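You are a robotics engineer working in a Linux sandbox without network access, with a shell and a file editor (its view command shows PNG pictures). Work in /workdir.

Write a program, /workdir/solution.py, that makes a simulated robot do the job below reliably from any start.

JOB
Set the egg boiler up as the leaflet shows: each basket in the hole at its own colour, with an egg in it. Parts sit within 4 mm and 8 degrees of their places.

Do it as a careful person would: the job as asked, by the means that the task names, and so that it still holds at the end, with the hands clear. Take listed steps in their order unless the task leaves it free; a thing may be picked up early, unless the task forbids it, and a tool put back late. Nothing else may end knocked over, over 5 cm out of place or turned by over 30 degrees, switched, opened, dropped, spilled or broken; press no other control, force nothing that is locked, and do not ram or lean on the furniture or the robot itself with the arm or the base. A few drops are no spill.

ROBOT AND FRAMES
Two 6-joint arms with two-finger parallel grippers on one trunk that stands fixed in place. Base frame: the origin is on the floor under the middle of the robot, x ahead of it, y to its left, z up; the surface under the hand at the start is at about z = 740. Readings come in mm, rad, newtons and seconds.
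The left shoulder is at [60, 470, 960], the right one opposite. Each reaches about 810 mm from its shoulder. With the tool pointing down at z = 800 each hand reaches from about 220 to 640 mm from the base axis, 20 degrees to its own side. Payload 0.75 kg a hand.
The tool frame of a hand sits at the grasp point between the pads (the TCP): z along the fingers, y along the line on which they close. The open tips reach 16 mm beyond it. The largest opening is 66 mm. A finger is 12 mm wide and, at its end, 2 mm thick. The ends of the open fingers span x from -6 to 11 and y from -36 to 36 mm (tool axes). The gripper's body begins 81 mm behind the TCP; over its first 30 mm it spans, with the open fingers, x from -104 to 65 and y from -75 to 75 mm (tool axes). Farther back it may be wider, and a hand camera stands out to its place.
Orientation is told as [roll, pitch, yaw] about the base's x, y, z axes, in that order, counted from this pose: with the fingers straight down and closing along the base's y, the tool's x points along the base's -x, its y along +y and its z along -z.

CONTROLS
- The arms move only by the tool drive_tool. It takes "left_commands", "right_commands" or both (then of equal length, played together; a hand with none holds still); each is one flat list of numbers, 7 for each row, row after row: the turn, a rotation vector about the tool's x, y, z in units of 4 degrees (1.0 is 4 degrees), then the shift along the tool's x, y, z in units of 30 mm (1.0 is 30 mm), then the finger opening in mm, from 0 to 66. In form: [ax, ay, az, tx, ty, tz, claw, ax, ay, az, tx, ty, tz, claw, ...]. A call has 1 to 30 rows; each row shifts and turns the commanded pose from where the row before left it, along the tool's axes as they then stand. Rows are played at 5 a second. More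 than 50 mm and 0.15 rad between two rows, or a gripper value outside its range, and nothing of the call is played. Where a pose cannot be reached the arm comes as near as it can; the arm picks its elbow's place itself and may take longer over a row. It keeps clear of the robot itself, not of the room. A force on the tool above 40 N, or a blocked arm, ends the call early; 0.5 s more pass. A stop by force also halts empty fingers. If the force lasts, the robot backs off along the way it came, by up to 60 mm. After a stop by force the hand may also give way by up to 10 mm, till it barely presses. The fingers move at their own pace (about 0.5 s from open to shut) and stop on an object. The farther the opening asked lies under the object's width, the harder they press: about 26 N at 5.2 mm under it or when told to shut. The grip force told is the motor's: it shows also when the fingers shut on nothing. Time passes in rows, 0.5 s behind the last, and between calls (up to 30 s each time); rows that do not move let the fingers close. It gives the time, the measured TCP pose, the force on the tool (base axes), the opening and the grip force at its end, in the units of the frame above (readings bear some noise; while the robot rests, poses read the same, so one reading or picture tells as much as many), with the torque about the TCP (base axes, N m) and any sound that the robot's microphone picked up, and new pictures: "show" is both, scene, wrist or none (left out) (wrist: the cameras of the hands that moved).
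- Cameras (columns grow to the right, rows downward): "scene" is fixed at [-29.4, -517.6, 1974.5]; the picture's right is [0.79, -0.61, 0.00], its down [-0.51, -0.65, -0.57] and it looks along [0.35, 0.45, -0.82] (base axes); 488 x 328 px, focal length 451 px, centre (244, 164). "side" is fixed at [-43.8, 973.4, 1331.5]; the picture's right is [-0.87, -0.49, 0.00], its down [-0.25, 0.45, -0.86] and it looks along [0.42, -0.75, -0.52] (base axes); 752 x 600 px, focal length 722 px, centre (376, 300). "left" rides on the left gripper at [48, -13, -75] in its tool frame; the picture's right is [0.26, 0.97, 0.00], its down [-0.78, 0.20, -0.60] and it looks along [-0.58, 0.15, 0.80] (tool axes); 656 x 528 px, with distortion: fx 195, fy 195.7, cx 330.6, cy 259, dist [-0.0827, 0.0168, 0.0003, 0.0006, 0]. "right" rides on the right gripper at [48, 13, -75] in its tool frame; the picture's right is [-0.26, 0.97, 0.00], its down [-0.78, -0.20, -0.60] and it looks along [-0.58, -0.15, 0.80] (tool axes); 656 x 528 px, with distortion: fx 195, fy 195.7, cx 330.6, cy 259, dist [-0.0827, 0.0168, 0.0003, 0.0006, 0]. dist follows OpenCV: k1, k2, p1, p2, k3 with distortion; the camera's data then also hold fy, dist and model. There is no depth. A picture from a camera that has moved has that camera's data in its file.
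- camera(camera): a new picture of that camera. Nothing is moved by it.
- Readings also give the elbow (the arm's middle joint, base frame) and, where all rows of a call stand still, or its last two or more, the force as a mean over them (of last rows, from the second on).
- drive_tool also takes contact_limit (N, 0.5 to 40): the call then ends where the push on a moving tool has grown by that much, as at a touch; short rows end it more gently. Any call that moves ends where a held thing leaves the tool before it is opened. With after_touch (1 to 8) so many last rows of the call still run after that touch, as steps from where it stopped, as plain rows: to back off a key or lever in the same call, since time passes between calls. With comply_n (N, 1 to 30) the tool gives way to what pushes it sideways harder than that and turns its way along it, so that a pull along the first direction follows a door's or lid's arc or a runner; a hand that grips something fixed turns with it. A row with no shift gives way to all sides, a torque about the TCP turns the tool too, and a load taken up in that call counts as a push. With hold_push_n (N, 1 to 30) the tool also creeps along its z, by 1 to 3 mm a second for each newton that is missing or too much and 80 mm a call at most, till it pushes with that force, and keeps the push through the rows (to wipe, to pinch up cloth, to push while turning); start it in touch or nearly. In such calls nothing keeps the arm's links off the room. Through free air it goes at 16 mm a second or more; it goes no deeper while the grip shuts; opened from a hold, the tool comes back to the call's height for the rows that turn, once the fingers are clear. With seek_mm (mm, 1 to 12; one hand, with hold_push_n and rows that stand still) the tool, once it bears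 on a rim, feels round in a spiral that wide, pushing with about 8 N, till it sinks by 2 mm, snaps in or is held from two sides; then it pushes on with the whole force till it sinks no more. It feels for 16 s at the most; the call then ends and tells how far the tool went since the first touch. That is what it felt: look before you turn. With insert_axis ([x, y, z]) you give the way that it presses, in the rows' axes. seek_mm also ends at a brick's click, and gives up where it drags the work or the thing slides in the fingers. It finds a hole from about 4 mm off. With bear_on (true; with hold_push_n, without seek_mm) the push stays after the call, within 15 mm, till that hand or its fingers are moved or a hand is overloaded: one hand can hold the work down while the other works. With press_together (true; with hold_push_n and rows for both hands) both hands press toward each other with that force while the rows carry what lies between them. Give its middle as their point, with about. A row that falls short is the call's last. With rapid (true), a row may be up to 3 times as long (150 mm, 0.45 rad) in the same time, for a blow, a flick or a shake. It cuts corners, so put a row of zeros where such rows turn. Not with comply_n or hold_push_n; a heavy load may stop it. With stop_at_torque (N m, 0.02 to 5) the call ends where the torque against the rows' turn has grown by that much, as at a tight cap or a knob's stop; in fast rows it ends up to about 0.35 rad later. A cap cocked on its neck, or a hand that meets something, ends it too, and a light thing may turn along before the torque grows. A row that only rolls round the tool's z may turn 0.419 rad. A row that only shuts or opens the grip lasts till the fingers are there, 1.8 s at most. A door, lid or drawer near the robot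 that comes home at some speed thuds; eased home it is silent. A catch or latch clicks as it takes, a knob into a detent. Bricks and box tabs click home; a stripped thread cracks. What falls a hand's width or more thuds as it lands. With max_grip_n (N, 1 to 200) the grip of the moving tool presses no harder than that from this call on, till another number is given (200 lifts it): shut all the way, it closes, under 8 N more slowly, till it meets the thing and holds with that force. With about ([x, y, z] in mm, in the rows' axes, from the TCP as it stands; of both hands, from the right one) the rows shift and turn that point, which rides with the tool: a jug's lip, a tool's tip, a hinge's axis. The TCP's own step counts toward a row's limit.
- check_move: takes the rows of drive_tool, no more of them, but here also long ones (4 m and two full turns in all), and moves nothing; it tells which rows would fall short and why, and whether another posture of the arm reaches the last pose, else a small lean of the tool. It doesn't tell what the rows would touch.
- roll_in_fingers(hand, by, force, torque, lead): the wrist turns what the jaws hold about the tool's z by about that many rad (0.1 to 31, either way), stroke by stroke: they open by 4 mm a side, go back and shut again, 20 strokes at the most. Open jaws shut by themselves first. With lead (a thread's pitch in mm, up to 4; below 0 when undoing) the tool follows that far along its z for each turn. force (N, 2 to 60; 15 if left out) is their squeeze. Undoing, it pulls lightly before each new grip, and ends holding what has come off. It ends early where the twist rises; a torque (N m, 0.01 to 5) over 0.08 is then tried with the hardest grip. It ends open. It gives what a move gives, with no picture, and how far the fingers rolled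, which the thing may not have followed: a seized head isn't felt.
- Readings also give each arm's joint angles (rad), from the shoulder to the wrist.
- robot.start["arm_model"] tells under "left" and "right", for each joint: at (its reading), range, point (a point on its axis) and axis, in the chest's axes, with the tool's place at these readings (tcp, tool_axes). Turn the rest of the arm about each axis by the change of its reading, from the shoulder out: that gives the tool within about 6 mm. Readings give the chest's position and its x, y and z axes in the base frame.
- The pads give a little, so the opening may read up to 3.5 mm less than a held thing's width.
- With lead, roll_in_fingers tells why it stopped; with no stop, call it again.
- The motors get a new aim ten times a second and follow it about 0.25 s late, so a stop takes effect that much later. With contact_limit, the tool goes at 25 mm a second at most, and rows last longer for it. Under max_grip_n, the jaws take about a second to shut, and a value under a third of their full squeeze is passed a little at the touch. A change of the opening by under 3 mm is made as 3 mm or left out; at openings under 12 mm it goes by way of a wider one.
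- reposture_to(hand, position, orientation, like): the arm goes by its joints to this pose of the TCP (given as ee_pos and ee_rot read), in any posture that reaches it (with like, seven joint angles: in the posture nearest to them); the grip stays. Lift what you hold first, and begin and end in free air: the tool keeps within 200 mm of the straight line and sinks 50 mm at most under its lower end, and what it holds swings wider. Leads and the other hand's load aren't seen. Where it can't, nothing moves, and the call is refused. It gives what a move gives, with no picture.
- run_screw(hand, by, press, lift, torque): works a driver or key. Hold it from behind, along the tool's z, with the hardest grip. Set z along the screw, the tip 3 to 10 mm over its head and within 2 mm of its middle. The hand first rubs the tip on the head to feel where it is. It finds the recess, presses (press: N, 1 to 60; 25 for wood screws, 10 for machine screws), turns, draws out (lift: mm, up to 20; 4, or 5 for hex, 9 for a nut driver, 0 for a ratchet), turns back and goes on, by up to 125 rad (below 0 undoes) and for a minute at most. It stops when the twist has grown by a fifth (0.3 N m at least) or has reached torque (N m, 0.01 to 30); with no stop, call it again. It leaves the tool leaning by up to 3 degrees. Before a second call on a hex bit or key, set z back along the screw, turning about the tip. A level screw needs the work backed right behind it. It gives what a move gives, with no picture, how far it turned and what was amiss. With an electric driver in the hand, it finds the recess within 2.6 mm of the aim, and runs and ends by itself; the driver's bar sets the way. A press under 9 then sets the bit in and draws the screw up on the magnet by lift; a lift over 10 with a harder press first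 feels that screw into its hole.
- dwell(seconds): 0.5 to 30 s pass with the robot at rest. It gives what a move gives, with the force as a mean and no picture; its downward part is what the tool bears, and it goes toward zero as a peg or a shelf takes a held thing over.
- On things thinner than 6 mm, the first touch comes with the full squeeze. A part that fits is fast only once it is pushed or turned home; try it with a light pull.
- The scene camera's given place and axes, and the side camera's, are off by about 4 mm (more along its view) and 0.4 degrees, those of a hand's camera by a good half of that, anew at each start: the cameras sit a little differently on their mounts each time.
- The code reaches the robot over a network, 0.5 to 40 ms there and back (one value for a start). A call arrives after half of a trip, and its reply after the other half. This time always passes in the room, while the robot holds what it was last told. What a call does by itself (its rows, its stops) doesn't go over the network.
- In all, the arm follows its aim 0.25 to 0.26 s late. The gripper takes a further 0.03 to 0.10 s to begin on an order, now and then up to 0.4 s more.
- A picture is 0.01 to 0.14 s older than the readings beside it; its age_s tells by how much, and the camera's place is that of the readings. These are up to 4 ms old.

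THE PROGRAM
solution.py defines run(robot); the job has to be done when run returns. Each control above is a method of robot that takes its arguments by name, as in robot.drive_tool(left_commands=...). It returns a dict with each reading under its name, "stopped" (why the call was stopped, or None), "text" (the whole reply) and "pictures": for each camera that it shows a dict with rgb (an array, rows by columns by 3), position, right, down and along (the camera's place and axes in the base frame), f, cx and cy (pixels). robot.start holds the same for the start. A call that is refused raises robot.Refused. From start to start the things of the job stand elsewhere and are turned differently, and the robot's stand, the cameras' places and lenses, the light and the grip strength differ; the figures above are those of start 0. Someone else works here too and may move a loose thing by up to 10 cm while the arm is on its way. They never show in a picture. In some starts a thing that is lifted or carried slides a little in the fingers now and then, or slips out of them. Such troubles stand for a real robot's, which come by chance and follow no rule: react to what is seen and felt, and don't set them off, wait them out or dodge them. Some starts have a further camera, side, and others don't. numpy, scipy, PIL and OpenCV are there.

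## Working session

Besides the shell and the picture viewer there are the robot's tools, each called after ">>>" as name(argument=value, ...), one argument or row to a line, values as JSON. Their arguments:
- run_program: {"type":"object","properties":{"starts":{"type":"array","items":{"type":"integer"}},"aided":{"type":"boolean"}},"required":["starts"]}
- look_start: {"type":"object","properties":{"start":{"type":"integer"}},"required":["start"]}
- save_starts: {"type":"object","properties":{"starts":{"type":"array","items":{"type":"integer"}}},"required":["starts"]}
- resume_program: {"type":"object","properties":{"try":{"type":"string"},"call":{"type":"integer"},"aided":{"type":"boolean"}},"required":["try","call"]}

Start 0 reads:
clock: 0.0
left_ee_pos: [367.9, 196.0, 1030.8]
left_ee_rot: [0.009, 0.014, -0.002]
left_ft_force: [0.1, 0.2, -0.6]
left_torque: [-0.01, 0.05, -0.01]
left_gripper_width: 66.0
left_grasp_force: 0.0
left_joint angles: [0.726, 0.194, 0.0, 1.419, 0.002, 1.546, 0.723]
left_elbow: [146.9, 393.0, 1243.2]
right_ee_pos: [341.9, -83.7, 969.4]
right_ee_rot: [-0.014, 0.009, 0.004]
right_ft_force: [0.4, 0.6, -0.3]
right_torque: [0.02, 0.0, 0.02]
right_gripper_width: 66.0
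right_grasp_force: 0.1
right_joint angles: [0.941, 0.449, 0.0, 1.243, 0.0, 1.47, 0.935]
right_elbow: [167.8, -322.2, 1205.2]
chest position: [-0.1, -0.1, 960.1]
chest axes: [[1.0, 0.0004, 0.0], [-0.0004, 1.0, 0.0], [0.0, 0.0, 1.0]]
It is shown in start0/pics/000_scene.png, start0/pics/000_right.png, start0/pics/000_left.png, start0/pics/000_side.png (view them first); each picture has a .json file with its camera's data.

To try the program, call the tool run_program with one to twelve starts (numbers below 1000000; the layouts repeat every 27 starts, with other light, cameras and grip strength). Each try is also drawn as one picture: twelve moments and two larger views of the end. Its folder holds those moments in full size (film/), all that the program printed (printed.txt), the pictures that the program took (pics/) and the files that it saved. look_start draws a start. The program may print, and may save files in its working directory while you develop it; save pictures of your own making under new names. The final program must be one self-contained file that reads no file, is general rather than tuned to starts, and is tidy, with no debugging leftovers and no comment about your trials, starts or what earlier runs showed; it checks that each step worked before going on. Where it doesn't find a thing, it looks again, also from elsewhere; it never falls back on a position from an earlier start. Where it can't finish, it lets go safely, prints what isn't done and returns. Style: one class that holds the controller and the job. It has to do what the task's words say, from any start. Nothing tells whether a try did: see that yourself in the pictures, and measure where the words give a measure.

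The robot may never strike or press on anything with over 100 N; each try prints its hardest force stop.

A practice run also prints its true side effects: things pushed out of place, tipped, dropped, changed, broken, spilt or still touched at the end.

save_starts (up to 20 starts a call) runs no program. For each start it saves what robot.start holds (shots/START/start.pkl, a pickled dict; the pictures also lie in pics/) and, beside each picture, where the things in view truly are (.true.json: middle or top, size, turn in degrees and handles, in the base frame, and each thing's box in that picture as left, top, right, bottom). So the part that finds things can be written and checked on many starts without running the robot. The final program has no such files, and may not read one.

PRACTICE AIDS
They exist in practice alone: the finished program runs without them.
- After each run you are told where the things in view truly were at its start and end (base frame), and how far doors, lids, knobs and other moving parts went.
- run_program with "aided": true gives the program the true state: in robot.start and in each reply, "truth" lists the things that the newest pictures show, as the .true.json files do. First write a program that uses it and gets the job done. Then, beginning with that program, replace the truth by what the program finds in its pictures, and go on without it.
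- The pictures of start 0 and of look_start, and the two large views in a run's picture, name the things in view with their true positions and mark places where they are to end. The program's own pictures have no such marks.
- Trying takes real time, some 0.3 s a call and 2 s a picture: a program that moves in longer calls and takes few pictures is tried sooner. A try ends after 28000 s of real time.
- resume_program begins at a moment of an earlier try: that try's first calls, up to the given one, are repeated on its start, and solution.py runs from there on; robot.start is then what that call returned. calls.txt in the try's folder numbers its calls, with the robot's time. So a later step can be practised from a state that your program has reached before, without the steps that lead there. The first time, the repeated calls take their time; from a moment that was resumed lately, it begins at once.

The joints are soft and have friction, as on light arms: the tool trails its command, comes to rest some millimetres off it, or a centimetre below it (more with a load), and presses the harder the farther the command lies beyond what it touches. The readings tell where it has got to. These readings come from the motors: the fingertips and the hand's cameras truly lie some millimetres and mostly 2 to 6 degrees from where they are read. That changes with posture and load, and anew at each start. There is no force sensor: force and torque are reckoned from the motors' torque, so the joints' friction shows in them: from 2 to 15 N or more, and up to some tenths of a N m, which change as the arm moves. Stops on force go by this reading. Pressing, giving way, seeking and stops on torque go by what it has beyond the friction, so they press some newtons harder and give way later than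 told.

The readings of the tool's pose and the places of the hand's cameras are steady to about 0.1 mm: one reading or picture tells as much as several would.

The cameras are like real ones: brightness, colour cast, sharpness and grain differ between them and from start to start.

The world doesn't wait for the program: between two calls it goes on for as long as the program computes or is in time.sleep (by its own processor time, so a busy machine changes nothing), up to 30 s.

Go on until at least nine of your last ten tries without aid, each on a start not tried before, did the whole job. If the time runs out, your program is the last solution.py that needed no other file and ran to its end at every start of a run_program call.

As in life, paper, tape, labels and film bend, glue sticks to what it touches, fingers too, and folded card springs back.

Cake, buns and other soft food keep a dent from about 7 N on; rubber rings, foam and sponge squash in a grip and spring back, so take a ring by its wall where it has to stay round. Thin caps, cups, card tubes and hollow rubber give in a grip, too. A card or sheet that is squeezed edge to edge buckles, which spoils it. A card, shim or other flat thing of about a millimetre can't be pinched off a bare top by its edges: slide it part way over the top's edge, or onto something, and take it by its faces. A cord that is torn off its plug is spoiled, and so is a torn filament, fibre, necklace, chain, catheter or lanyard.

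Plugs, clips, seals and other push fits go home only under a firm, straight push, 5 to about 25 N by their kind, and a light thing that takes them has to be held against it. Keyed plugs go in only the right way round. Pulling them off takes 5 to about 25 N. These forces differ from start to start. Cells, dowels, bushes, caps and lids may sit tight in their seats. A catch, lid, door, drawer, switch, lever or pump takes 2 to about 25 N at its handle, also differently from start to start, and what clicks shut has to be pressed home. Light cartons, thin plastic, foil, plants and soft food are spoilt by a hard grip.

```bash
cd /workdir; ls -laR . | head -50; for f in start0/pics/*.json; do echo $f; cat $f; echo; done; nproc; free -g; python3 -c "import cv2, numpy, scipy; print(cv2.__version__, numpy.__version__, scipy.__version__)"
```

```text
.:
total 16
drwxr-xr-x  4 agent agent 4096 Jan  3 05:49 .
drwxr-xr-x 22 root  root  4096 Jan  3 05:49 ..
drwxr-xr-x  2 agent agent 4096 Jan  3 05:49 pics
drwxr-xr-x  3 agent agent 4096 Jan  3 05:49 start0

./pics:
total 8
drwxr-xr-x 2 agent agent 4096 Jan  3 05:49 .
drwxr-xr-x 4 agent agent 4096 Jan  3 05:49 ..

./start0:
total 12
drwxr-xr-x 3 agent agent 4096 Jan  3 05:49 .
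drwxr-xr-x 4 agent agent 4096 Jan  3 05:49 ..
drwxr-xr-x 2 agent agent 4096 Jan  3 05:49 pics

./start0/pics:
total 1848
drwxr-xr-x 2 agent agent   4096 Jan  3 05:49 .
drwxr-xr-x 3 agent agent   4096 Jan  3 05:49 ..
-rw-r--r-- 1 agent agent    274 Jan  1  1970 000_left.json
-rw-r--r-- 1 agent agent 449614 Jan  1  1970 000_left.png
-rw-r--r-- 1 agent agent    274 Jan  1  1970 000_right.json
-rw-r--r-- 1 agent agent 417467 Jan  1  1970 000_right.png
-rw-r--r-- 1 agent agent    197 Jan  1  1970 000_scene.json
-rw-r--r-- 1 agent agent 271985 Jan  1  1970 000_scene.png
-rw-r--r-- 1 agent agent    197 Jan  1  1970 000_side.json
-rw-r--r-- 1 agent agent 724135 Jan  1  1970 000_side.png
start0/pics/000_left.json
{"position": [321.2, 182.4, 1107.2], "right": [-0.2553, 0.9668, 0.0135], "down": [0.7834, 0.1987, 0.5888], "along": [0.5665, 0.1609, -0.8081], "f": 195.0, "cx": 330.6, "cy": 259.0, "fy": 195.7, "dist": [-0.0827, 0.0168, 0.0003, 0.0006, 0], "model": "radial", "age_s": 0.124}
start0/pics/000_right.json
{"position": [294.7, -70.2, 1045.6], "right": [0.2505, 0.968, -0.0144], "down": [0.7817, -0.1935, 0.5928], "along": [0.571, -0.1597, -0.8052], "f": 195.0, "cx": 330.6, "cy": 259.0, "fy": 195.7, "dist": [-0.0827, 0.0168, 0.0003, 0.0006, 0], "model": "radial", "age_s": 0.119}
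start0/pics/000_scene.json
{"position": [-29.4, -517.6, 1974.5], "right": [0.7903, -0.6128, 0.0], "down": [-0.5052, -0.6516, -0.5658], "along": [0.3467, 0.4472, -0.8245], "f": 450.6, "cx": 244.0, "cy": 164.0, "age_s": 0.131}
start0/pics/000_side.json
{"position": [-43.8, 973.4, 1331.5], "right": [-0.8707, -0.4918, 0.0], "down": [-0.2535, 0.4488, -0.8569], "along": [0.4214, -0.7461, -0.5155], "f": 721.8, "cx": 376.0, "cy": 300.0, "age_s": 0.103}
2
               total        used        free      shared  buff/cache   available
Mem:               3           0           3           0           0           3
Swap:              0           0           0
4.12.0 2.3.5 1.16.1
```

View /workdir/start0/pics/000_scene.png

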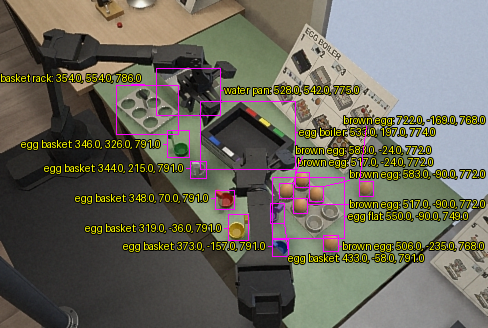

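View /workdir/start0/pics/000_right.png

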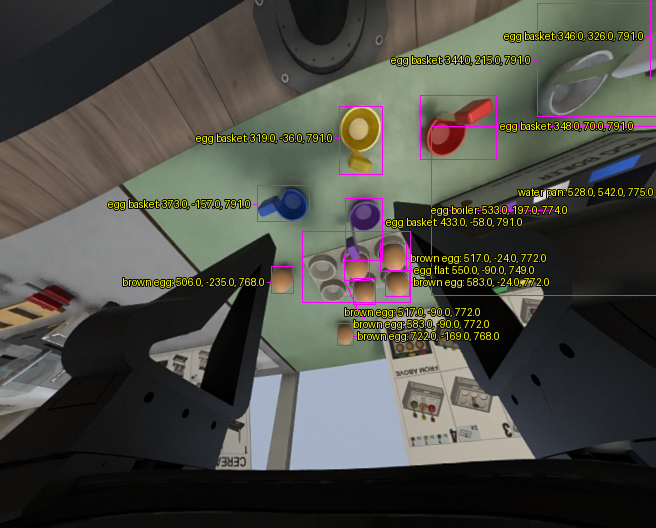

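View /workdir/start0/pics/000_left.png

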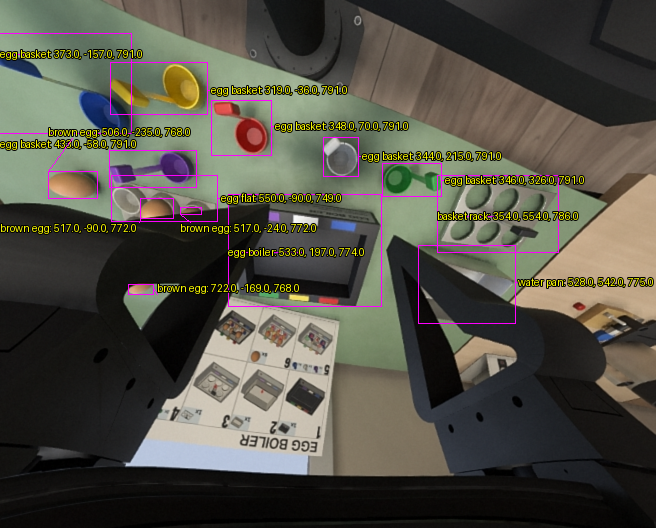

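View /workdir/start0/pics/000_side.png

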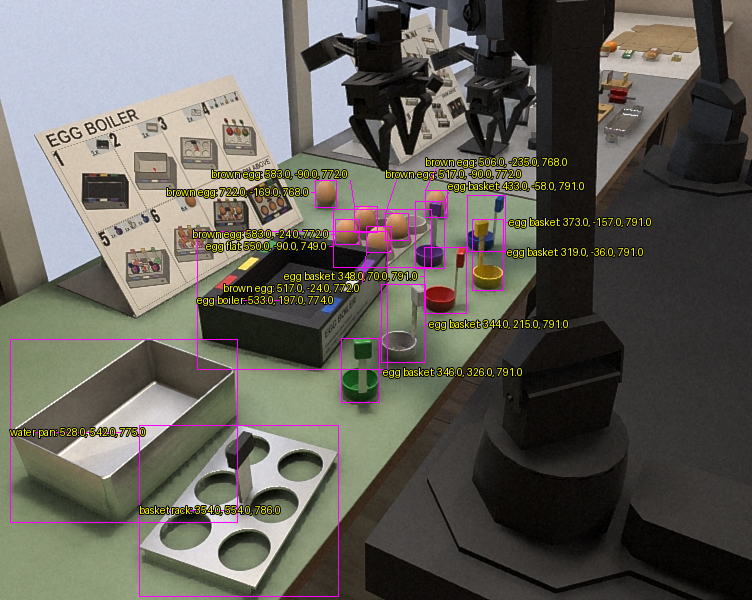

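>>> save_starts(
  starts=[0,1,2,3,4,5,6,7,8,9,10,11,12,13],
)

```text
shots/0: start.pkl, pics/000_scene.true.json, pics/000_right.true.json, pics/000_left.true.json, pics/000_side.true.json
shots/1: start.pkl, pics/000_scene.true.json, pics/000_right.true.json, pics/000_left.true.json, pics/000_side.true.json
shots/2: start.pkl, pics/000_scene.true.json, pics/000_right.true.json, pics/000_left.true.json, pics/000_side.true.json
shots/3: start.pkl, pics/000_scene.true.json, pics/000_right.true.json, pics/000_left.true.json, pics/000_side.true.json
shots/4: start.pkl, pics/000_scene.true.json, pics/000_right.true.json, pics/000_left.true.json, pics/000_side.true.json
shots/5: start.pkl, pics/000_scene.true.json, pics/000_right.true.json, pics/000_left.true.json, pics/000_side.true.json
shots/6: start.pkl, pics/000_scene.true.json, pics/000_right.true.json, pics/000_left.true.json, pics/000_side.true.json
shots/7: start.pkl, pics/000_scene.true.json, pics/000_right.true.json, pics/000_left.true.json, pics/000_side.true.json
shots/8: start.pkl, pics/000_scene.true.json, pics/000_right.true.json, pics/000_left.true.json, pics/000_side.true.json
shots/9: start.pkl, pics/000_scene.true.json, pics/000_right.true.json, pics/000_left.true.json, pics/000_side.true.json
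shots/10: start.pkl, pics/000_scene.true.json, pics/000_right.true.json, pics/000_left.true.json, pics/000_side.true.json
shots/11: start.pkl, pics/000_scene.true.json, pics/000_right.true.json, pics/000_left.true.json, pics/000_side.true.json
shots/12: start.pkl, pics/000_scene.true.json, pics/000_right.true.json, pics/000_left.true.json, pics/000_side.true.json
shots/13: start.pkl, pics/000_scene.true.json, pics/000_right.true.json, pics/000_left.true.json, pics/000_side.true.json
```

```bash
cd /workdir; ls -R shots | head -40; for f in shots/0/pics/*side*.true.json; do echo $f; cat $f; echo; done
```

```text
shots:
0
1
10
11
12
13
2
3
4
5
6
7
8
9

shots/0:
pics
start.pkl

shots/0/pics:
000_left.json
000_left.png
000_left.true.json
000_right.json
000_right.png
000_right.true.json
000_scene.json
000_scene.png
000_scene.true.json
000_side.json
000_side.png
000_side.true.json

shots/1:
pics
start.pkl

shots/1/pics:
000_left.json
shots/0/pics/000_side.true.json
{"time_s": 0.0, "things": [{"name": "egg boiler", "centre": [533.0, 197.0, 774.0], "size": [250.0, 192.0, 68.0], "yaw": -82.0, "tilt": 0, "foot_top_z": [740.0, 808.0], "box": [197, 231, 387, 369]}, {"name": "water pan", "centre": [528.0, 542.0, 775.0], "size": [212.0, 147.0, 70.0], "yaw": -89.0, "tilt": 0, "foot_top_z": [740.0, 810.0], "box": [10, 339, 237, 522]}, {"name": "basket rack", "centre": [354.0, 554.0, 786.0], "size": [196.0, 131.0, 92.0], "yaw": -81.0, "tilt": 0, "foot_top_z": [740.0, 832.0], "box": [139, 425, 338, 596]}, {"name": "egg basket", "centre": [348.0, 70.0, 791.0], "size": [50.0, 60.0, 102.0], "yaw": 107.0, "tilt": 0, "foot_top_z": [740.0, 842.0], "box": [424, 247, 466, 313]}, {"name": "egg basket", "centre": [319.0, -36.0, 791.0], "size": [50.0, 60.0, 102.0], "yaw": -124.0, "tilt": 0, "foot_top_z":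 [740.0, 842.0], "box": [472, 219, 503, 290]}, {"name": "egg basket", "centre": [346.0, 326.0, 791.0], "size": [50.0, 60.0, 102.0], "yaw": 38.0, "tilt": 0, "foot_top_z": [740.0, 842.0], "box": [341, 338, 379, 402]}, {"name": "egg basket", "centre": [373.0, -157.0, 791.0], "size": [50.0, 60.0, 102.0], "yaw": 94.0, "tilt": 0, "foot_top_z": [740.0, 842.0], "box": [467, 195, 505, 251]}, {"name": "egg basket", "centre": [344.0, 215.0, 791.0], "size": [50.0, 60.0, 102.0], "yaw": 146.0, "tilt": 0, "foot_top_z": [740.0, 842.0], "box": [381, 284, 425, 362]}, {"name": "egg basket", "centre": [433.0, -58.0, 791.0], "size": [50.0, 60.0, 102.0], "yaw": -171.0, "tilt": 0, "foot_top_z": [740.0, 842.0], "box": [415, 201, 444, 268]}, {"name": "brown egg", "centre": [517.0, -24.0, 772.0], "size": [43.0, 43.0, 56.0], "yaw": -90.0, "tilt": 0, "foot_top_z": [744.0, 799.0], "box": [366, 226, 391, 252]}, {"name": "brown egg", "centre": [517.0, -90.0, 772.0], "size": [43.0, 43.0, 56.0], "yaw": -90.0, "tilt": 0, "foot_top_z": [744.0, 799.0], "box": [385, 213, 408, 240]}, {"name": "brown egg", "centre": [506.0, -235.0, 768.0], "size": [43.0, 43.0, 56.0], "yaw": 33.0, "tilt": 0, "foot_top_z": [740.0, 796.0], "box": [425, 190, 447, 217]}, {"name": "brown egg", "centre": [583.0, -24.0, 772.0], "size": [43.0, 43.0, 56.0], "yaw": -90.0, "tilt": 0, "foot_top_z": [744.0, 799.0], "box": [335, 219, 359, 244]}, {"name": "brown egg", "centre": [583.0, -90.0, 772.0], "size": [43.0, 43.0, 56.0], "yaw": -90.0, "tilt": 0, "foot_top_z": [744.0, 799.0], "box": [354, 206, 377, 232]}, {"name": "brown egg", "centre": [722.0, -169.0, 768.0], "size": [43.0, 43.0, 56.0], "yaw": 48.0, "tilt": 0, "foot_top_z": [740.0, 796.0], "box": [315, 180, 336, 207]}, {"name": "egg flat", "centre": [550.0, -90.0, 749.0], "size": [196.0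, 128.0, 19.0], "yaw": -90.0, "tilt": 0, "foot_top_z": [740.0, 759.0], "box": [333, 209, 431, 267]}]}
```

>>> save_starts(
  starts=[14,15,16,17,18,19,20,21,22,23,24,25,26],
)

```text
shots/14: start.pkl, pics/000_scene.true.json, pics/000_right.true.json, pics/000_left.true.json, pics/000_side.true.json
shots/15: start.pkl, pics/000_scene.true.json, pics/000_right.true.json, pics/000_left.true.json, pics/000_side.true.json
shots/16: start.pkl, pics/000_scene.true.json, pics/000_right.true.json, pics/000_left.true.json, pics/000_side.true.json
shots/17: start.pkl, pics/000_scene.true.json, pics/000_right.true.json, pics/000_left.true.json, pics/000_side.true.json
shots/18: start.pkl, pics/000_scene.true.json, pics/000_right.true.json, pics/000_left.true.json, pics/000_side.true.json
shots/19: start.pkl, pics/000_scene.true.json, pics/000_right.true.json, pics/000_left.true.json, pics/000_side.true.json
shots/20: start.pkl, pics/000_scene.true.json, pics/000_right.true.json, pics/000_left.true.json, pics/000_side.true.json
shots/21: start.pkl, pics/000_scene.true.json, pics/000_right.true.json, pics/000_left.true.json, pics/000_side.true.json
shots/22: start.pkl, pics/000_scene.true.json, pics/000_right.true.json, pics/000_left.true.json, pics/000_side.true.json
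shots/23: start.pkl, pics/000_scene.true.json, pics/000_right.true.json, pics/000_left.true.json, pics/000_side.true.json
shots/24: start.pkl, pics/000_scene.true.json, pics/000_right.true.json, pics/000_left.true.json, pics/000_side.true.json
shots/25: start.pkl, pics/000_scene.true.json, pics/000_right.true.json, pics/000_left.true.json, pics/000_side.true.json
shots/26: start.pkl, pics/000_scene.true.json, pics/000_right.true.json, pics/000_left.true.json, pics/000_side.true.json
```

```bash
cd /workdir; cat shots/0/pics/000_scene.true.json | head -c 600; echo; python3 -c "
import pickle
d=pickle.load(open('shots/0/start.pkl','rb'))
for k,v in d.items():
    if k=='pictures':
        for c,p in v.items(): print(c,{a:(b if a!='rgb' else b.shape) for a,b in p.items()})
    else: print(k,v)
"
python3 - <<'E'
import json,glob
for s in range(27):
    th={}
    for f in glob.glob(f'/workdir/shots/{s}/pics/*.true.json'):
        for t in json.load(open(f))['things']:
            th[(t['name'],tuple(t['centre']))]=t
    print('START',s, len(glob.glob(f'/workdir/shots/{s}/pics/*.true.json')))
    for n in sorted(set(k[0] for k in th)):
        L=[t for k,t in th.items() if k[0]==n]
        print('  ',n,set(tuple(t['size']) for t in L),' '.join('(%d,%d,%d|%d)'%(*t['centre'],t['yaw']) for t in L))
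E
```

```text
{"time_s": 0.0, "things": [{"name": "egg boiler", "centre": [533.0, 197.0, 774.0], "size": [250.0, 192.0, 68.0], "yaw": -82.0, "tilt": 0, "foot_top_z": [740.0, 808.0], "box": [200, 101, 295, 169]}, {"name": "water pan", "centre": [528.0, 542.0, 775.0], "size": [212.0, 147.0, 70.0], "yaw": -89.0, "tilt": 0, "foot_top_z": [740.0, 810.0], "box": [156, 68, 220, 115]}, {"name": "basket rack", "centre": [354.0, 554.0, 786.0], "size": [196.0, 131.0, 92.0], "yaw": -81.0, "tilt": 0, "foot_top_z": [740.0, 832.0], "box": [116, 85, 178, 134]}, {"name": "egg basket", "centre": [348.0, 70.0, 791.0], "size":
stopped None
text clock: 0.0
left_ee_pos: [367.9, 196.0, 1030.8]
left_ee_rot: [0.009, 0.014, -0.002]
left_ft_force: [0.1, 0.2, -0.6]
left_torque: [-0.01, 0.05, -0.01]
left_gripper_width: 66.0
left_grasp_force: 0.0
left_joint angles: [0.726, 0.194, 0.0, 1.419, 0.002, 1.546, 0.723]
left_elbow: [146.9, 393.0, 1243.2]
right_ee_pos: [341.9, -83.7, 969.4]
right_ee_rot: [-0.014, 0.009, 0.004]
right_ft_force: [0.4, 0.6, -0.3]
right_torque: [0.02, 0.0, 0.02]
right_gripper_width: 66.0
right_grasp_force: 0.1
right_joint angles: [0.941, 0.449, 0.0, 1.243, 0.0, 1.47, 0.935]
right_elbow: [167.8, -322.2, 1205.2]
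chest position: [-0.1, -0.1, 960.1]
chest axes: [[1.0, 0.0004, 0.0], [-0.0004, 1.0, 0.0], [0.0, 0.0, 1.0]]
clock 0.0
left_ee_pos [367.9, 196.0, 1030.8]
left_ee_rot [0.009, 0.014, -0.002]
left_ft_force [0.1, 0.2, -0.6]
left_torque [-0.01, 0.05, -0.01]
left_gripper_width 66.0
left_grasp_force 0.0
left_joint angles [0.726, 0.194, 0.0, 1.419, 0.002, 1.546, 0.723]
left_elbow [146.9, 393.0, 1243.2]
right_ee_pos [341.9, -83.7, 969.4]
right_ee_rot [-0.014, 0.009, 0.004]
right_ft_force [0.4, 0.6, -0.3]
right_torque [0.02, 0.0, 0.02]
right_gripper_width 66.0
right_grasp_force 0.1
right_joint angles [0.941, 0.449, 0.0, 1.243, 0.0, 1.47, 0.935]
right_elbow [167.8, -322.2, 1205.2]
chest position [-0.1, -0.1, 960.1]
chest axes [[1.0, 0.0004, 0.0], [-0.0004, 1.0, 0.0], [0.0, 0.0, 1.0]]
scene {'position': array([ -29.4, -517.6, 1974.5]), 'right': array([ 0.7903, -0.6128,  0.    ]), 'down': array([-0.5052, -0.6516, -0.5658]), 'along': array([ 0.3467,  0.4472, -0.8245]), 'f': 450.6, 'cx': 244.0, 'cy': 164.0, 'age_s': 0.131, 'rgb': (328, 488, 3)}
right {'position': array([ 294.7,  -70.2, 1045.6]), 'right': array([ 0.2505,  0.968 , -0.0144]), 'down': array([ 0.7817, -0.1935,  0.5928]), 'along': array([ 0.571 , -0.1597, -0.8052]), 'f': 195.0, 'cx': 330.6, 'cy': 259.0, 'fy': 195.7, 'dist': array([-0.0827,  0.0168,  0.0003,  0.0006,  0.    ]), 'model': 'radial', 'age_s': 0.119, 'rgb': (528, 656, 3)}
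left {'position': array([ 321.2,  182.4, 1107.2]), 'right': array([-0.2553,  0.9668,  0.0135]), 'down': array([0.7834, 0.1987, 0.5888]), 'along': array([ 0.5665,  0.1609, -0.8081]), 'f': 195.0, 'cx': 330.6, 'cy': 259.0, 'fy': 195.7, 'dist': array([-0.0827,  0.0168,  0.0003,  0.0006,  0.    ]), 'model': 'radial', 'age_s': 0.124, 'rgb': (528, 656, 3)}
side {'position': array([ -43.8,  973.4, 1331.5]), 'right': array([-0.8707, -0.4918,  0.    ]), 'down': array([-0.2535,  0.4488, -0.8569]), 'along': array([ 0.4214, -0.7461, -0.5155]), 'f': 721.8, 'cx': 376.0, 'cy': 300.0, 'age_s': 0.103, 'rgb': (600, 752, 3)}
arm_model {'left': {'at': [0.72606, 0.19303, 0.00017, 1.41965, 0.00244, 1.54619, 0.72309], 'range': [[-3.05433, 3.05433], [-1.81514, 1.22173], [0.0, 0.0], [0.03491, 3.10669], [-3.05433, 3.05433], [-1.8326, 2.19911], [-3.05433, 3.05433]], 'point': [[60.0, 470.0, -48.0], [60.0, 470.0, 0.0], [60.0, 470.0, 0.0], [146.7, 393.0, 283.0], [296.1, 260.3, 274.6], [370.9, 194.0, 270.4], [369.3, 195.0, 165.7]], 'axis': [[0.0, 0.0, -1.0], [0.664, 0.7478, 0.0], [0.0, 0.0, 0.0], [0.664, 0.7478, 0.0], [-0.7471, 0.6634, 0.0419], [0.6639, 0.7478, -0.0025], [0.0145, -0.0096, 0.9998]], 'slides': [False, False, False, False, False, False, False], 'tcp': [368.0, 195.9, 70.7], 'tool_axes': [[-0.9999, 0.0021, 0.0138], [0.0022, 1.0, 0.0096], [-0.0137, 0.0096, -0.9999]]}, 'right': {'at': [0.94056, 0.44768, 0.0, 1.2418, 0.00017, 1.46904, 0.93585], 'range': [[-3.05433, 3.05433], [-1.81514, 1.22173], [0.0, 0.0], [0.03491, 3.10669], [-3.05433, 3.05433], [-1.8326, 2.19911], [-3.05433, 3.05433]], 'point': [[60.0, -470.0, -48.1], [60.0, -470.0, 0.0], [60.0, -470.0, 0.0], [168.2, -321.7, 244.7], [285.2, -161.3, 221.0], [343.7, -81.1, 209.1], [342.7, -82.5, 104.4]], 'axis': [[0.0, 0.0, 1.0], [-0.8079, 0.5893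, 0.0], [0.0, 0.0, 0.0], [-0.8079, 0.5893, 0.0], [0.5852, 0.8022, -0.1185], [-0.8079, 0.5893, 0.0002], [-0.0102, -0.0137, -0.9999]], 'slides': [False, False, False, False, False, False, False], 'tcp': [341.8, -83.8, 9.4], 'tool_axes': [[-0.9999, -0.0039, 0.0095], [-0.004, 0.9999, -0.0136], [-0.0094, -0.0137, -0.9999]]}}
START 0 4
   basket rack {(196.0, 131.0, 92.0)} (354,554,786|-81)
   brown egg {(43.0, 43.0, 56.0)} (517,-24,772|-90) (517,-90,772|-90) (506,-235,768|33) (583,-24,772|-90) (583,-90,772|-90) (722,-169,768|48)
   egg basket {(50.0, 60.0, 102.0)} (348,70,791|107) (319,-36,791|-124) (346,326,791|38) (373,-157,791|94) (344,215,791|146) (433,-58,791|-171)
   egg boiler {(250.0, 192.0, 68.0)} (533,197,774|-82)
   egg flat {(196.0, 128.0, 19.0)} (550,-90,749|-90)
   water pan {(212.0, 147.0, 70.0)} (528,542,775|-89)
START 1 4
   basket rack {(196.0, 131.0, 92.0)} (318,446,786|-82)
   brown egg {(43.0, 43.0, 56.0)} (467,-74,772|-90) (467,-140,772|-90) (437,-297,768|-7) (618,-92,768|-160) (533,-140,772|-90) (632,-236,768|161)
   egg basket {(50.0, 60.0, 102.0)} (277,-111,791|-169) (366,-161,791|140) (322,243,791|-67) (334,-277,791|-40) (335,138,791|-72) (279,50,791|-11)
   egg boiler {(250.0, 192.0, 68.0)} (497,160,774|87)
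   egg flat {(196.0, 128.0, 19.0)} (500,-140,749|-90)
   water pan {(212.0, 147.0, 70.0)} (514,473,775|-97)
START 2 4
   basket rack {(196.0, 131.0, 92.0)} (322,395,786|-79)
   brown egg {(43.0, 43.0, 56.0)} (444,-90,772|-96) (437,-156,772|-96) (436,-304,768|174) (613,-107,768|39) (667,-190,768|-29) (618,-293,768|149)
   egg basket {(50.0, 60.0, 102.0)} (292,11,791|173) (321,-179,791|-78) (316,228,791|-82) (331,-313,791|-112) (285,102,791|146) (330,-102,791|-101)
   egg boiler {(250.0, 192.0, 68.0)} (495,113,774|-80)
   egg flat {(196.0, 128.0, 19.0)} (470,-159,749|-96)
   water pan {(212.0, 147.0, 70.0)} (554,456,775|24)
START 3 4
   basket rack {(196.0, 131.0, 92.0)} (416,531,786|-68)
   brown egg {(43.0, 43.0, 56.0)} (515,7,772|-86) (477,-77,768|90) (468,-234,768|165) (605,68,763|-149) (630,-62,768|83) (566,-205,768|-174)
   egg basket {(50.0, 60.0, 102.0)} (333,95,791|82) (366,-134,791|-103) (350,285,791|15) (333,-221,791|-41) (327,182,791|-75) (399,-23,791|-152)
   egg boiler {(250.0, 192.0, 68.0)} (532,233,774|-100)
   egg flat {(196.0, 128.0, 19.0)} (553,-56,749|-86)
   water pan {(212.0, 147.0, 70.0)} (675,534,775|-174)
START 4 4
   basket rack {(196.0, 131.0, 92.0)} (383,307,786|67)
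   brown egg {(43.0, 43.0, 56.0)} (517,-174,772|-90) (517,-240,772|-90) (582,-401,768|-140) (652,-149,768|-107) (712,-250,768|5) (659,-358,768|-111)
   egg basket {(50.0, 60.0, 102.0)} (318,-91,791|-96) (426,-274,791|171) (319,126,791|-85) (312,-285,791|-23) (329,43,791|-137) (413,-145,791|17)
   egg boiler {(250.0, 192.0, 68.0)} (524,39,774|4)
   egg flat {(196.0, 128.0, 19.0)} (550,-240,749|-90)
   water pan {(212.0, 147.0, 70.0)} (689,402,775|132)
START 5 4
   basket rack {(196.0, 131.0, 92.0)} (302,519,786|-94)
   brown egg {(43.0, 43.0, 56.0)} (438,35,764|-157) (467,-90,772|-90) (474,-243,768|27) (533,-24,772|-90) (651,-61,768|-147) (603,-157,768|174)
   egg basket {(50.0, 60.0, 102.0)} (295,102,791|50) (329,-101,791|-91) (305,362,791|-84) (302,-227,791|26) (279,200,791|-90) (343,0,791|144)
   egg boiler {(250.0, 192.0, 68.0)} (448,185,774|-90)
   egg flat {(196.0, 128.0, 19.0)} (500,-90,749|-90)
   water pan {(212.0, 147.0, 70.0)} (501,455,775|-93)
START 6 4
   basket rack {(196.0, 131.0, 92.0)} (364,453,786|-97)
   brown egg {(43.0, 43.0, 56.0)} (581,17,768|169) (517,-140,772|-90) (496,-303,768|-83) (650,-120,768|70) (583,-140,772|-90) (612,-287,761|-2)
   egg basket {(50.0, 60.0, 102.0)} (333,56,791|-87) (406,-128,791|-113) (310,271,791|-83) (324,-219,791|-70) (328,150,791|-97) (369,-43,791|163)
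   egg boiler {(250.0, 192.0, 68.0)} (539,179,774|-171)
   egg flat {(196.0, 128.0, 19.0)} (550,-140,749|-90)
   water pan {(212.0, 147.0, 70.0)} (551,437,775|-84)
START 7 4
   basket rack {(196.0, 131.0, 92.0)} (371,413,786|101)
   brown egg {(43.0, 43.0, 56.0)} (493,-27,768|159) (506,-137,772|-87) (471,-267,768|-160) (614,-65,768|-67) (572,-133,772|-87) (656,-178,768|-30)
   egg basket {(50.0, 60.0, 102.0)} (380,66,791|-92) (330,-162,791|-56) (302,236,791|-94) (372,-315,791|6) (344,154,791|175) (349,-78,791|-83)
   egg boiler {(250.0, 192.0, 68.0)} (539,152,774|-96)
   egg flat {(196.0, 128.0, 19.0)} (539,-135,749|-87)
   water pan {(212.0, 147.0, 70.0)} (567,452,775|84)
START 8 4
   basket rack {(196.0, 131.0, 92.0)} (375,526,786|-109)
   brown egg {(43.0, 43.0, 56.0)} (533,36,772|-88) (536,-30,772|-88) (385,-129,768|-167) (599,38,772|-88) (601,-28,772|-88) (538,-225,768|-100)
   egg basket {(50.0, 60.0, 102.0)} (338,123,791|159) (338,-40,791|151) (323,358,791|-147) (461,-195,791|-173) (308,258,791|-78) (389,41,791|-95)
   egg boiler {(250.0, 192.0, 68.0)} (534,241,774|-72)
   paddle wheel {(45.0, 40.0, 81.0)} (381,-755,760|-90)
   water pan {(212.0, 147.0, 70.0)} (582,555,775|90)
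START 9 4
   basket rack {(196.0, 131.0, 92.0)} (391,449,786|-116)
   brown egg {(43.0, 43.0, 56.0)} (516,-176,772|-92) (513,-242,772|-92) (552,-413,768|-118) (690,-197,768|159) (579,-245,772|-92) (700,-280,768|169)
   egg basket {(50.0, 60.0, 102.0)} (330,-54,791|-92) (335,-242,791|169) (311,156,791|-74) (369,-335,791|-103) (344,79,791|-180) (416,-155,791|-156)
   egg boiler {(250.0, 192.0, 68.0)} (533,59,774|-76)
   egg flat {(196.0, 128.0, 19.0)} (546,-244,749|-92)
   water pan {(212.0, 147.0, 70.0)} (635,421,775|103)
START 10 4
   basket rack {(196.0, 131.0, 92.0)} (322,502,786|-110)
   brown egg {(43.0, 43.0, 56.0)} (460,-15,772|-94) (522,-84,772|-39) (451,-256,768|-99) (593,-33,768|41) (624,-126,768|-11) (534,-265,768|78)
   egg basket {(50.0, 60.0, 102.0)} (315,89,791|-95) (347,-127,791|-150) (270,310,791|-157) (295,-252,791|-144) (307,192,791|73) (313,-9,791|82)
   egg boiler {(250.0, 192.0, 68.0)} (477,181,774|-96)
   egg flat {(196.0, 128.0, 19.0)} (489,-83,749|-94)
   water pan {(212.0, 147.0, 70.0)} (557,532,775|83)
START 11 4
   basket rack {(196.0, 131.0, 92.0)} (330,515,786|-80)
   brown egg {(43.0, 43.0, 56.0)} (467,-24,772|-90) (467,-90,772|-90) (456,-232,768|-115) (576,27,768|13) (697,-82,768|95) (613,-178,761|-89)
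   egg basket {(50.0, 60.0, 102.0)} (305,106,791|-87) (358,-110,791|104) (279,282,791|-106) (348,-261,791|61) (326,197,791|-117) (374,17,791|168)
   egg boiler {(250.0, 192.0, 68.0)} (488,200,774|-95)
   egg flat {(196.0, 128.0, 19.0)} (500,-90,749|-90)
   water pan {(212.0, 147.0, 70.0)} (571,546,775|-178)
START 12 4
   basket rack {(196.0, 131.0, 92.0)} (347,445,786|-94)
   brown egg {(43.0, 43.0, 56.0)} (462,-36,768|83) (517,-140,772|-90) (467,-238,768|-155) (654,-104,768|176) (583,-140,772|-90) (545,-287,768|-152)
   egg basket {(50.0, 60.0, 102.0)} (365,15,791|-107) (394,-148,791|-89) (364,283,791|-74) (345,-231,791|-87) (330,136,791|34) (391,-74,791|-84)
   egg boiler {(250.0, 192.0, 68.0)} (548,162,774|-103)
   egg flat {(196.0, 128.0, 19.0)} (550,-140,749|-90)
   water pan {(212.0, 147.0, 70.0)} (641,494,775|12)
START 13 4
   basket rack {(196.0, 131.0, 92.0)} (359,555,786|-86)
   brown egg {(43.0, 43.0, 56.0)} (503,20,772|-86) (507,-46,772|-86) (434,-132,768|-140) (569,24,772|-86) (670,-73,768|82) (619,-173,768|14)
   egg basket {(50.0, 60.0, 102.0)} (327,129,791|127) (352,-36,791|-98) (380,376,791|-106) (332,-118,791|-76) (332,214,791|-88) (413,46,791|-86)
   egg boiler {(250.0, 192.0, 68.0)} (535,208,774|173)
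   paddle wheel {(45.0, 40.0, 81.0)} (380,-755,760|-90)
   water pan {(212.0, 147.0, 70.0)} (533,497,775|90)
START 14 4
   basket rack {(196.0, 131.0, 92.0)} (336,576,786|-78)
   brown egg {(43.0, 43.0, 56.0)} (467,76,772|-90) (467,10,772|-90) (500,-173,768|-45) (600,83,768|103) (533,10,772|-90) (637,-31,768|38)
   egg basket {(50.0, 60.0, 102.0)} (298,136,791|-143) (335,-19,791|-60) (297,386,791|-116) (324,-146,791|113) (294,252,791|13) (377,107,791|0)
   egg boiler {(250.0, 192.0, 68.0)} (478,307,774|-90)
   egg flat {(196.0, 128.0, 19.0)} (500,10,749|-90)
   water pan {(212.0, 147.0, 70.0)} (579,658,775|85)
START 15 4
   basket rack {(196.0, 131.0, 92.0)} (404,488,786|-73)
   brown egg {(43.0, 43.0, 56.0)} (472,-81,768|6) (517,-140,772|-90) (495,-282,768|32) (544,0,761|7) (670,-151,768|-112) (690,-277,768|-10)
   egg basket {(50.0, 60.0, 102.0)} (347,13,791|177) (386,-164,791|-135) (326,314,791|146) (379,-299,791|31) (328,144,791|-13) (378,-71,791|-106)
   egg boiler {(250.0, 192.0, 68.0)} (543,157,774|-87)
   egg flat {(196.0, 128.0, 19.0)} (550,-140,749|-90)
   water pan {(212.0, 147.0, 70.0)} (725,475,775|22)
START 16 4
   basket rack {(196.0, 131.0, 92.0)} (394,543,786|-122)
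   brown egg {(43.0, 43.0, 56.0)} (488,116,761|-177) (510,-33,772|-88) (512,-99,772|-88) (652,115,768|18) (576,-32,772|-88) (680,-90,768|61)
   egg basket {(50.0, 60.0, 102.0)} (324,165,791|-106) (320,63,791|-4) (329,360,791|21) (418,-208,791|107) (319,249,791|-88) (409,106,791|173)
   egg boiler {(250.0, 192.0, 68.0)} (512,271,774|-2)
   egg flat {(196.0, 128.0, 19.0)} (543,-32,749|-88)
   water pan {(212.0, 147.0, 70.0)} (596,540,775|-87)
START 17 4
   basket rack {(196.0, 131.0, 92.0)} (382,682,786|-102)
   brown egg {(43.0, 43.0, 56.0)} (512,132,772|-93) (509,66,772|-93) (396,-36,768|113) (682,157,768|171) (701,85,768|86) (642,-115,768|56)
   egg basket {(50.0, 60.0, 102.0)} (358,267,791|-90) (400,67,791|87) (367,483,791|-113) (408,-173,791|-119) (322,387,791|-17) (330,172,791|30)
   egg boiler {(250.0, 192.0, 68.0)} (536,342,774|-84)
   egg flat {(196.0, 128.0, 19.0)} (542,65,749|-93)
   water pan {(212.0, 147.0, 70.0)} (588,617,775|-102)
START 18 4
   basket rack {(196.0, 131.0, 92.0)} (373,647,786|86)
   brown egg {(43.0, 43.0, 56.0)} (442,95,761|62) (430,-12,761|86) (442,-127,761|99) (615,119,768|10) (579,-23,772|-89) (664,-49,768|20)
   egg basket {(50.0, 60.0, 102.0)} (357,182,791|-110) (355,1,791|111) (329,449,791|43) (398,-177,791|42) (326,335,791|-61) (368,94,791|-77)
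   egg boiler {(250.0, 192.0, 68.0)} (543,300,774|-95)
   egg flat {(196.0, 128.0, 19.0)} (546,-24,749|-89)
   water pan {(212.0, 147.0, 70.0)} (644,637,775|-90)
START 19 4
   basket rack {(196.0, 131.0, 92.0)} (347,455,786|104)
   brown egg {(43.0, 43.0, 56.0)} (452,-68,772|-101) (440,-132,772|-101) (462,-293,768|127) (562,-77,768|110) (504,-145,772|-101) (668,-174,768|149)
   egg basket {(50.0, 60.0, 102.0)} (295,28,791|78) (299,-131,791|-84) (309,239,791|152) (340,-275,791|-98) (298,151,791|76) (316,-53,791|-97)
   egg boiler {(250.0, 192.0, 68.0)} (480,135,774|-98)
   egg flat {(196.0, 128.0, 19.0)} (472,-139,749|-101)
   water pan {(212.0, 147.0, 70.0)} (579,496,775|41)
START 20 4
   basket rack {(196.0, 131.0, 92.0)} (336,523,786|-111)
   brown egg {(43.0, 43.0, 56.0)} (464,-15,772|-88) (466,-81,772|-88) (469,-146,772|-88) (530,-12,772|-88) (679,-109,768|96) (442,-251,768|83)
   egg basket {(50.0, 60.0, 102.0)} (286,86,791|-83) (348,-81,791|-133) (311,355,791|101) (351,-223,791|-129) (291,223,791|0) (374,20,791|-93)
   egg boiler {(250.0, 192.0, 68.0)} (481,216,774|-94)
   egg flat {(196.0, 128.0, 19.0)} (499,-79,749|-88)
   water pan {(212.0, 147.0, 70.0)} (613,529,775|175)
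START 21 4
   basket rack {(196.0, 131.0, 92.0)} (325,391,786|-93)
   brown egg {(43.0, 43.0, 56.0)} (454,-127,772|-90) (454,-193,772|-90) (454,-259,772|-90) (520,-128,772|-90) (602,-216,768|157) (558,-401,768|-171)
   egg basket {(50.0, 60.0, 102.0)} (277,1,791|4) (358,-248,791|-64) (302,164,791|93) (406,-386,791|93) (293,83,791|-104) (328,-139,791|-58)
   egg boiler {(250.0, 192.0, 68.0)} (475,67,774|-93)
   egg flat {(196.0, 128.0, 19.0)} (487,-193,749|-90)
   water pan {(212.0, 147.0, 70.0)} (561,480,775|121)
START 22 4
   basket rack {(196.0, 131.0, 92.0)} (425,601,786|92)
   brown egg {(43.0, 43.0, 56.0)} (503,87,772|-86) (482,-121,768|-114) (551,-228,768|9) (646,78,762|-109) (573,26,772|-86) (658,-59,761|45)
   egg basket {(50.0, 60.0, 102.0)} (305,51,791|177) (315,-51,791|-78) (334,339,791|-12) (343,-143,791|-86) (343,166,791|-88) (405,58,791|129)
   egg boiler {(250.0, 192.0, 68.0)} (505,294,774|-79)
   egg flat {(196.0, 128.0, 19.0)} (540,24,749|-86)
   water pan {(212.0, 147.0, 70.0)} (641,605,775|51)
START 23 4
   basket rack {(196.0, 131.0, 92.0)} (380,494,786|-90)
   brown egg {(43.0, 43.0, 56.0)} (409,5,761|-129) (312,-165,768|21) (429,-240,768|84) (584,-23,772|-90) (584,-89,772|-90) (684,-172,768|0)
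   egg basket {(50.0, 60.0, 102.0)} (331,99,791|-3) (427,-96,791|-113) (369,337,791|-96) (331,-292,791|-106) (324,191,791|-98) (364,21,791|-75)
   egg boiler {(250.0, 192.0, 68.0)} (517,197,774|-88)
   egg flat {(196.0, 128.0, 19.0)} (551,-89,749|-90)
   water pan {(212.0, 147.0, 70.0)} (580,531,775|2)
START 24 4
   basket rack {(196.0, 131.0, 92.0)} (415,520,786|-88)
   brown egg {(43.0, 43.0, 56.0)} (517,26,772|-90) (517,-40,772|-90) (546,-193,768|104) (583,26,772|-90) (648,-58,768|0) (627,-244,768|-161)
   egg basket {(50.0, 60.0, 102.0)} (335,118,791|-78) (336,10,791|-90) (357,342,791|-66) (431,-242,791|-36) (330,225,791|-114) (424,56,791|96)
   egg boiler {(250.0, 192.0, 68.0)} (530,259,774|-92)
   paddle wheel {(45.0, 40.0, 81.0)} (381,-755,760|-90)
   water pan {(212.0, 147.0, 70.0)} (628,632,775|-157)
START 25 4
   basket rack {(196.0, 131.0, 92.0)} (379,571,786|-98)
   brown egg {(43.0, 43.0, 56.0)} (517,27,772|-83) (526,-38,772|-83) (565,-260,768|107) (583,36,772|-83) (591,-29,772|-83) (721,-129,768|-39)
   egg basket {(50.0, 60.0, 102.0)} (354,114,791|-172) (364,-58,791|-88) (430,401,791|126) (373,-159,791|121) (336,231,791|-81) (326,36,791|-88)
   egg boiler {(250.0, 192.0, 68.0)} (553,221,774|-89)
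   egg flat {(196.0, 128.0, 19.0)} (559,-34,749|-83)
   water pan {(212.0, 147.0, 70.0)} (548,563,775|89)
START 26 4
   basket rack {(196.0, 131.0, 92.0)} (348,470,786|90)
   brown egg {(43.0, 43.0, 56.0)} (427,-61,768|-168) (476,-122,772|-88) (454,-283,768|14) (540,-54,772|-88) (542,-120,772|-88) (692,-240,768|27)
   egg basket {(50.0, 60.0, 102.0)} (291,42,791|103) (374,-148,791|-95) (309,301,791|-77) (323,-274,791|-10) (279,201,791|-91) (323,-45,791|-170)
   egg boiler {(250.0, 192.0, 68.0)} (479,152,774|-82)
   egg flat {(196.0, 128.0, 19.0)} (509,-121,749|-88)
   water pan {(212.0, 147.0, 70.0)} (566,509,775|-28)
```

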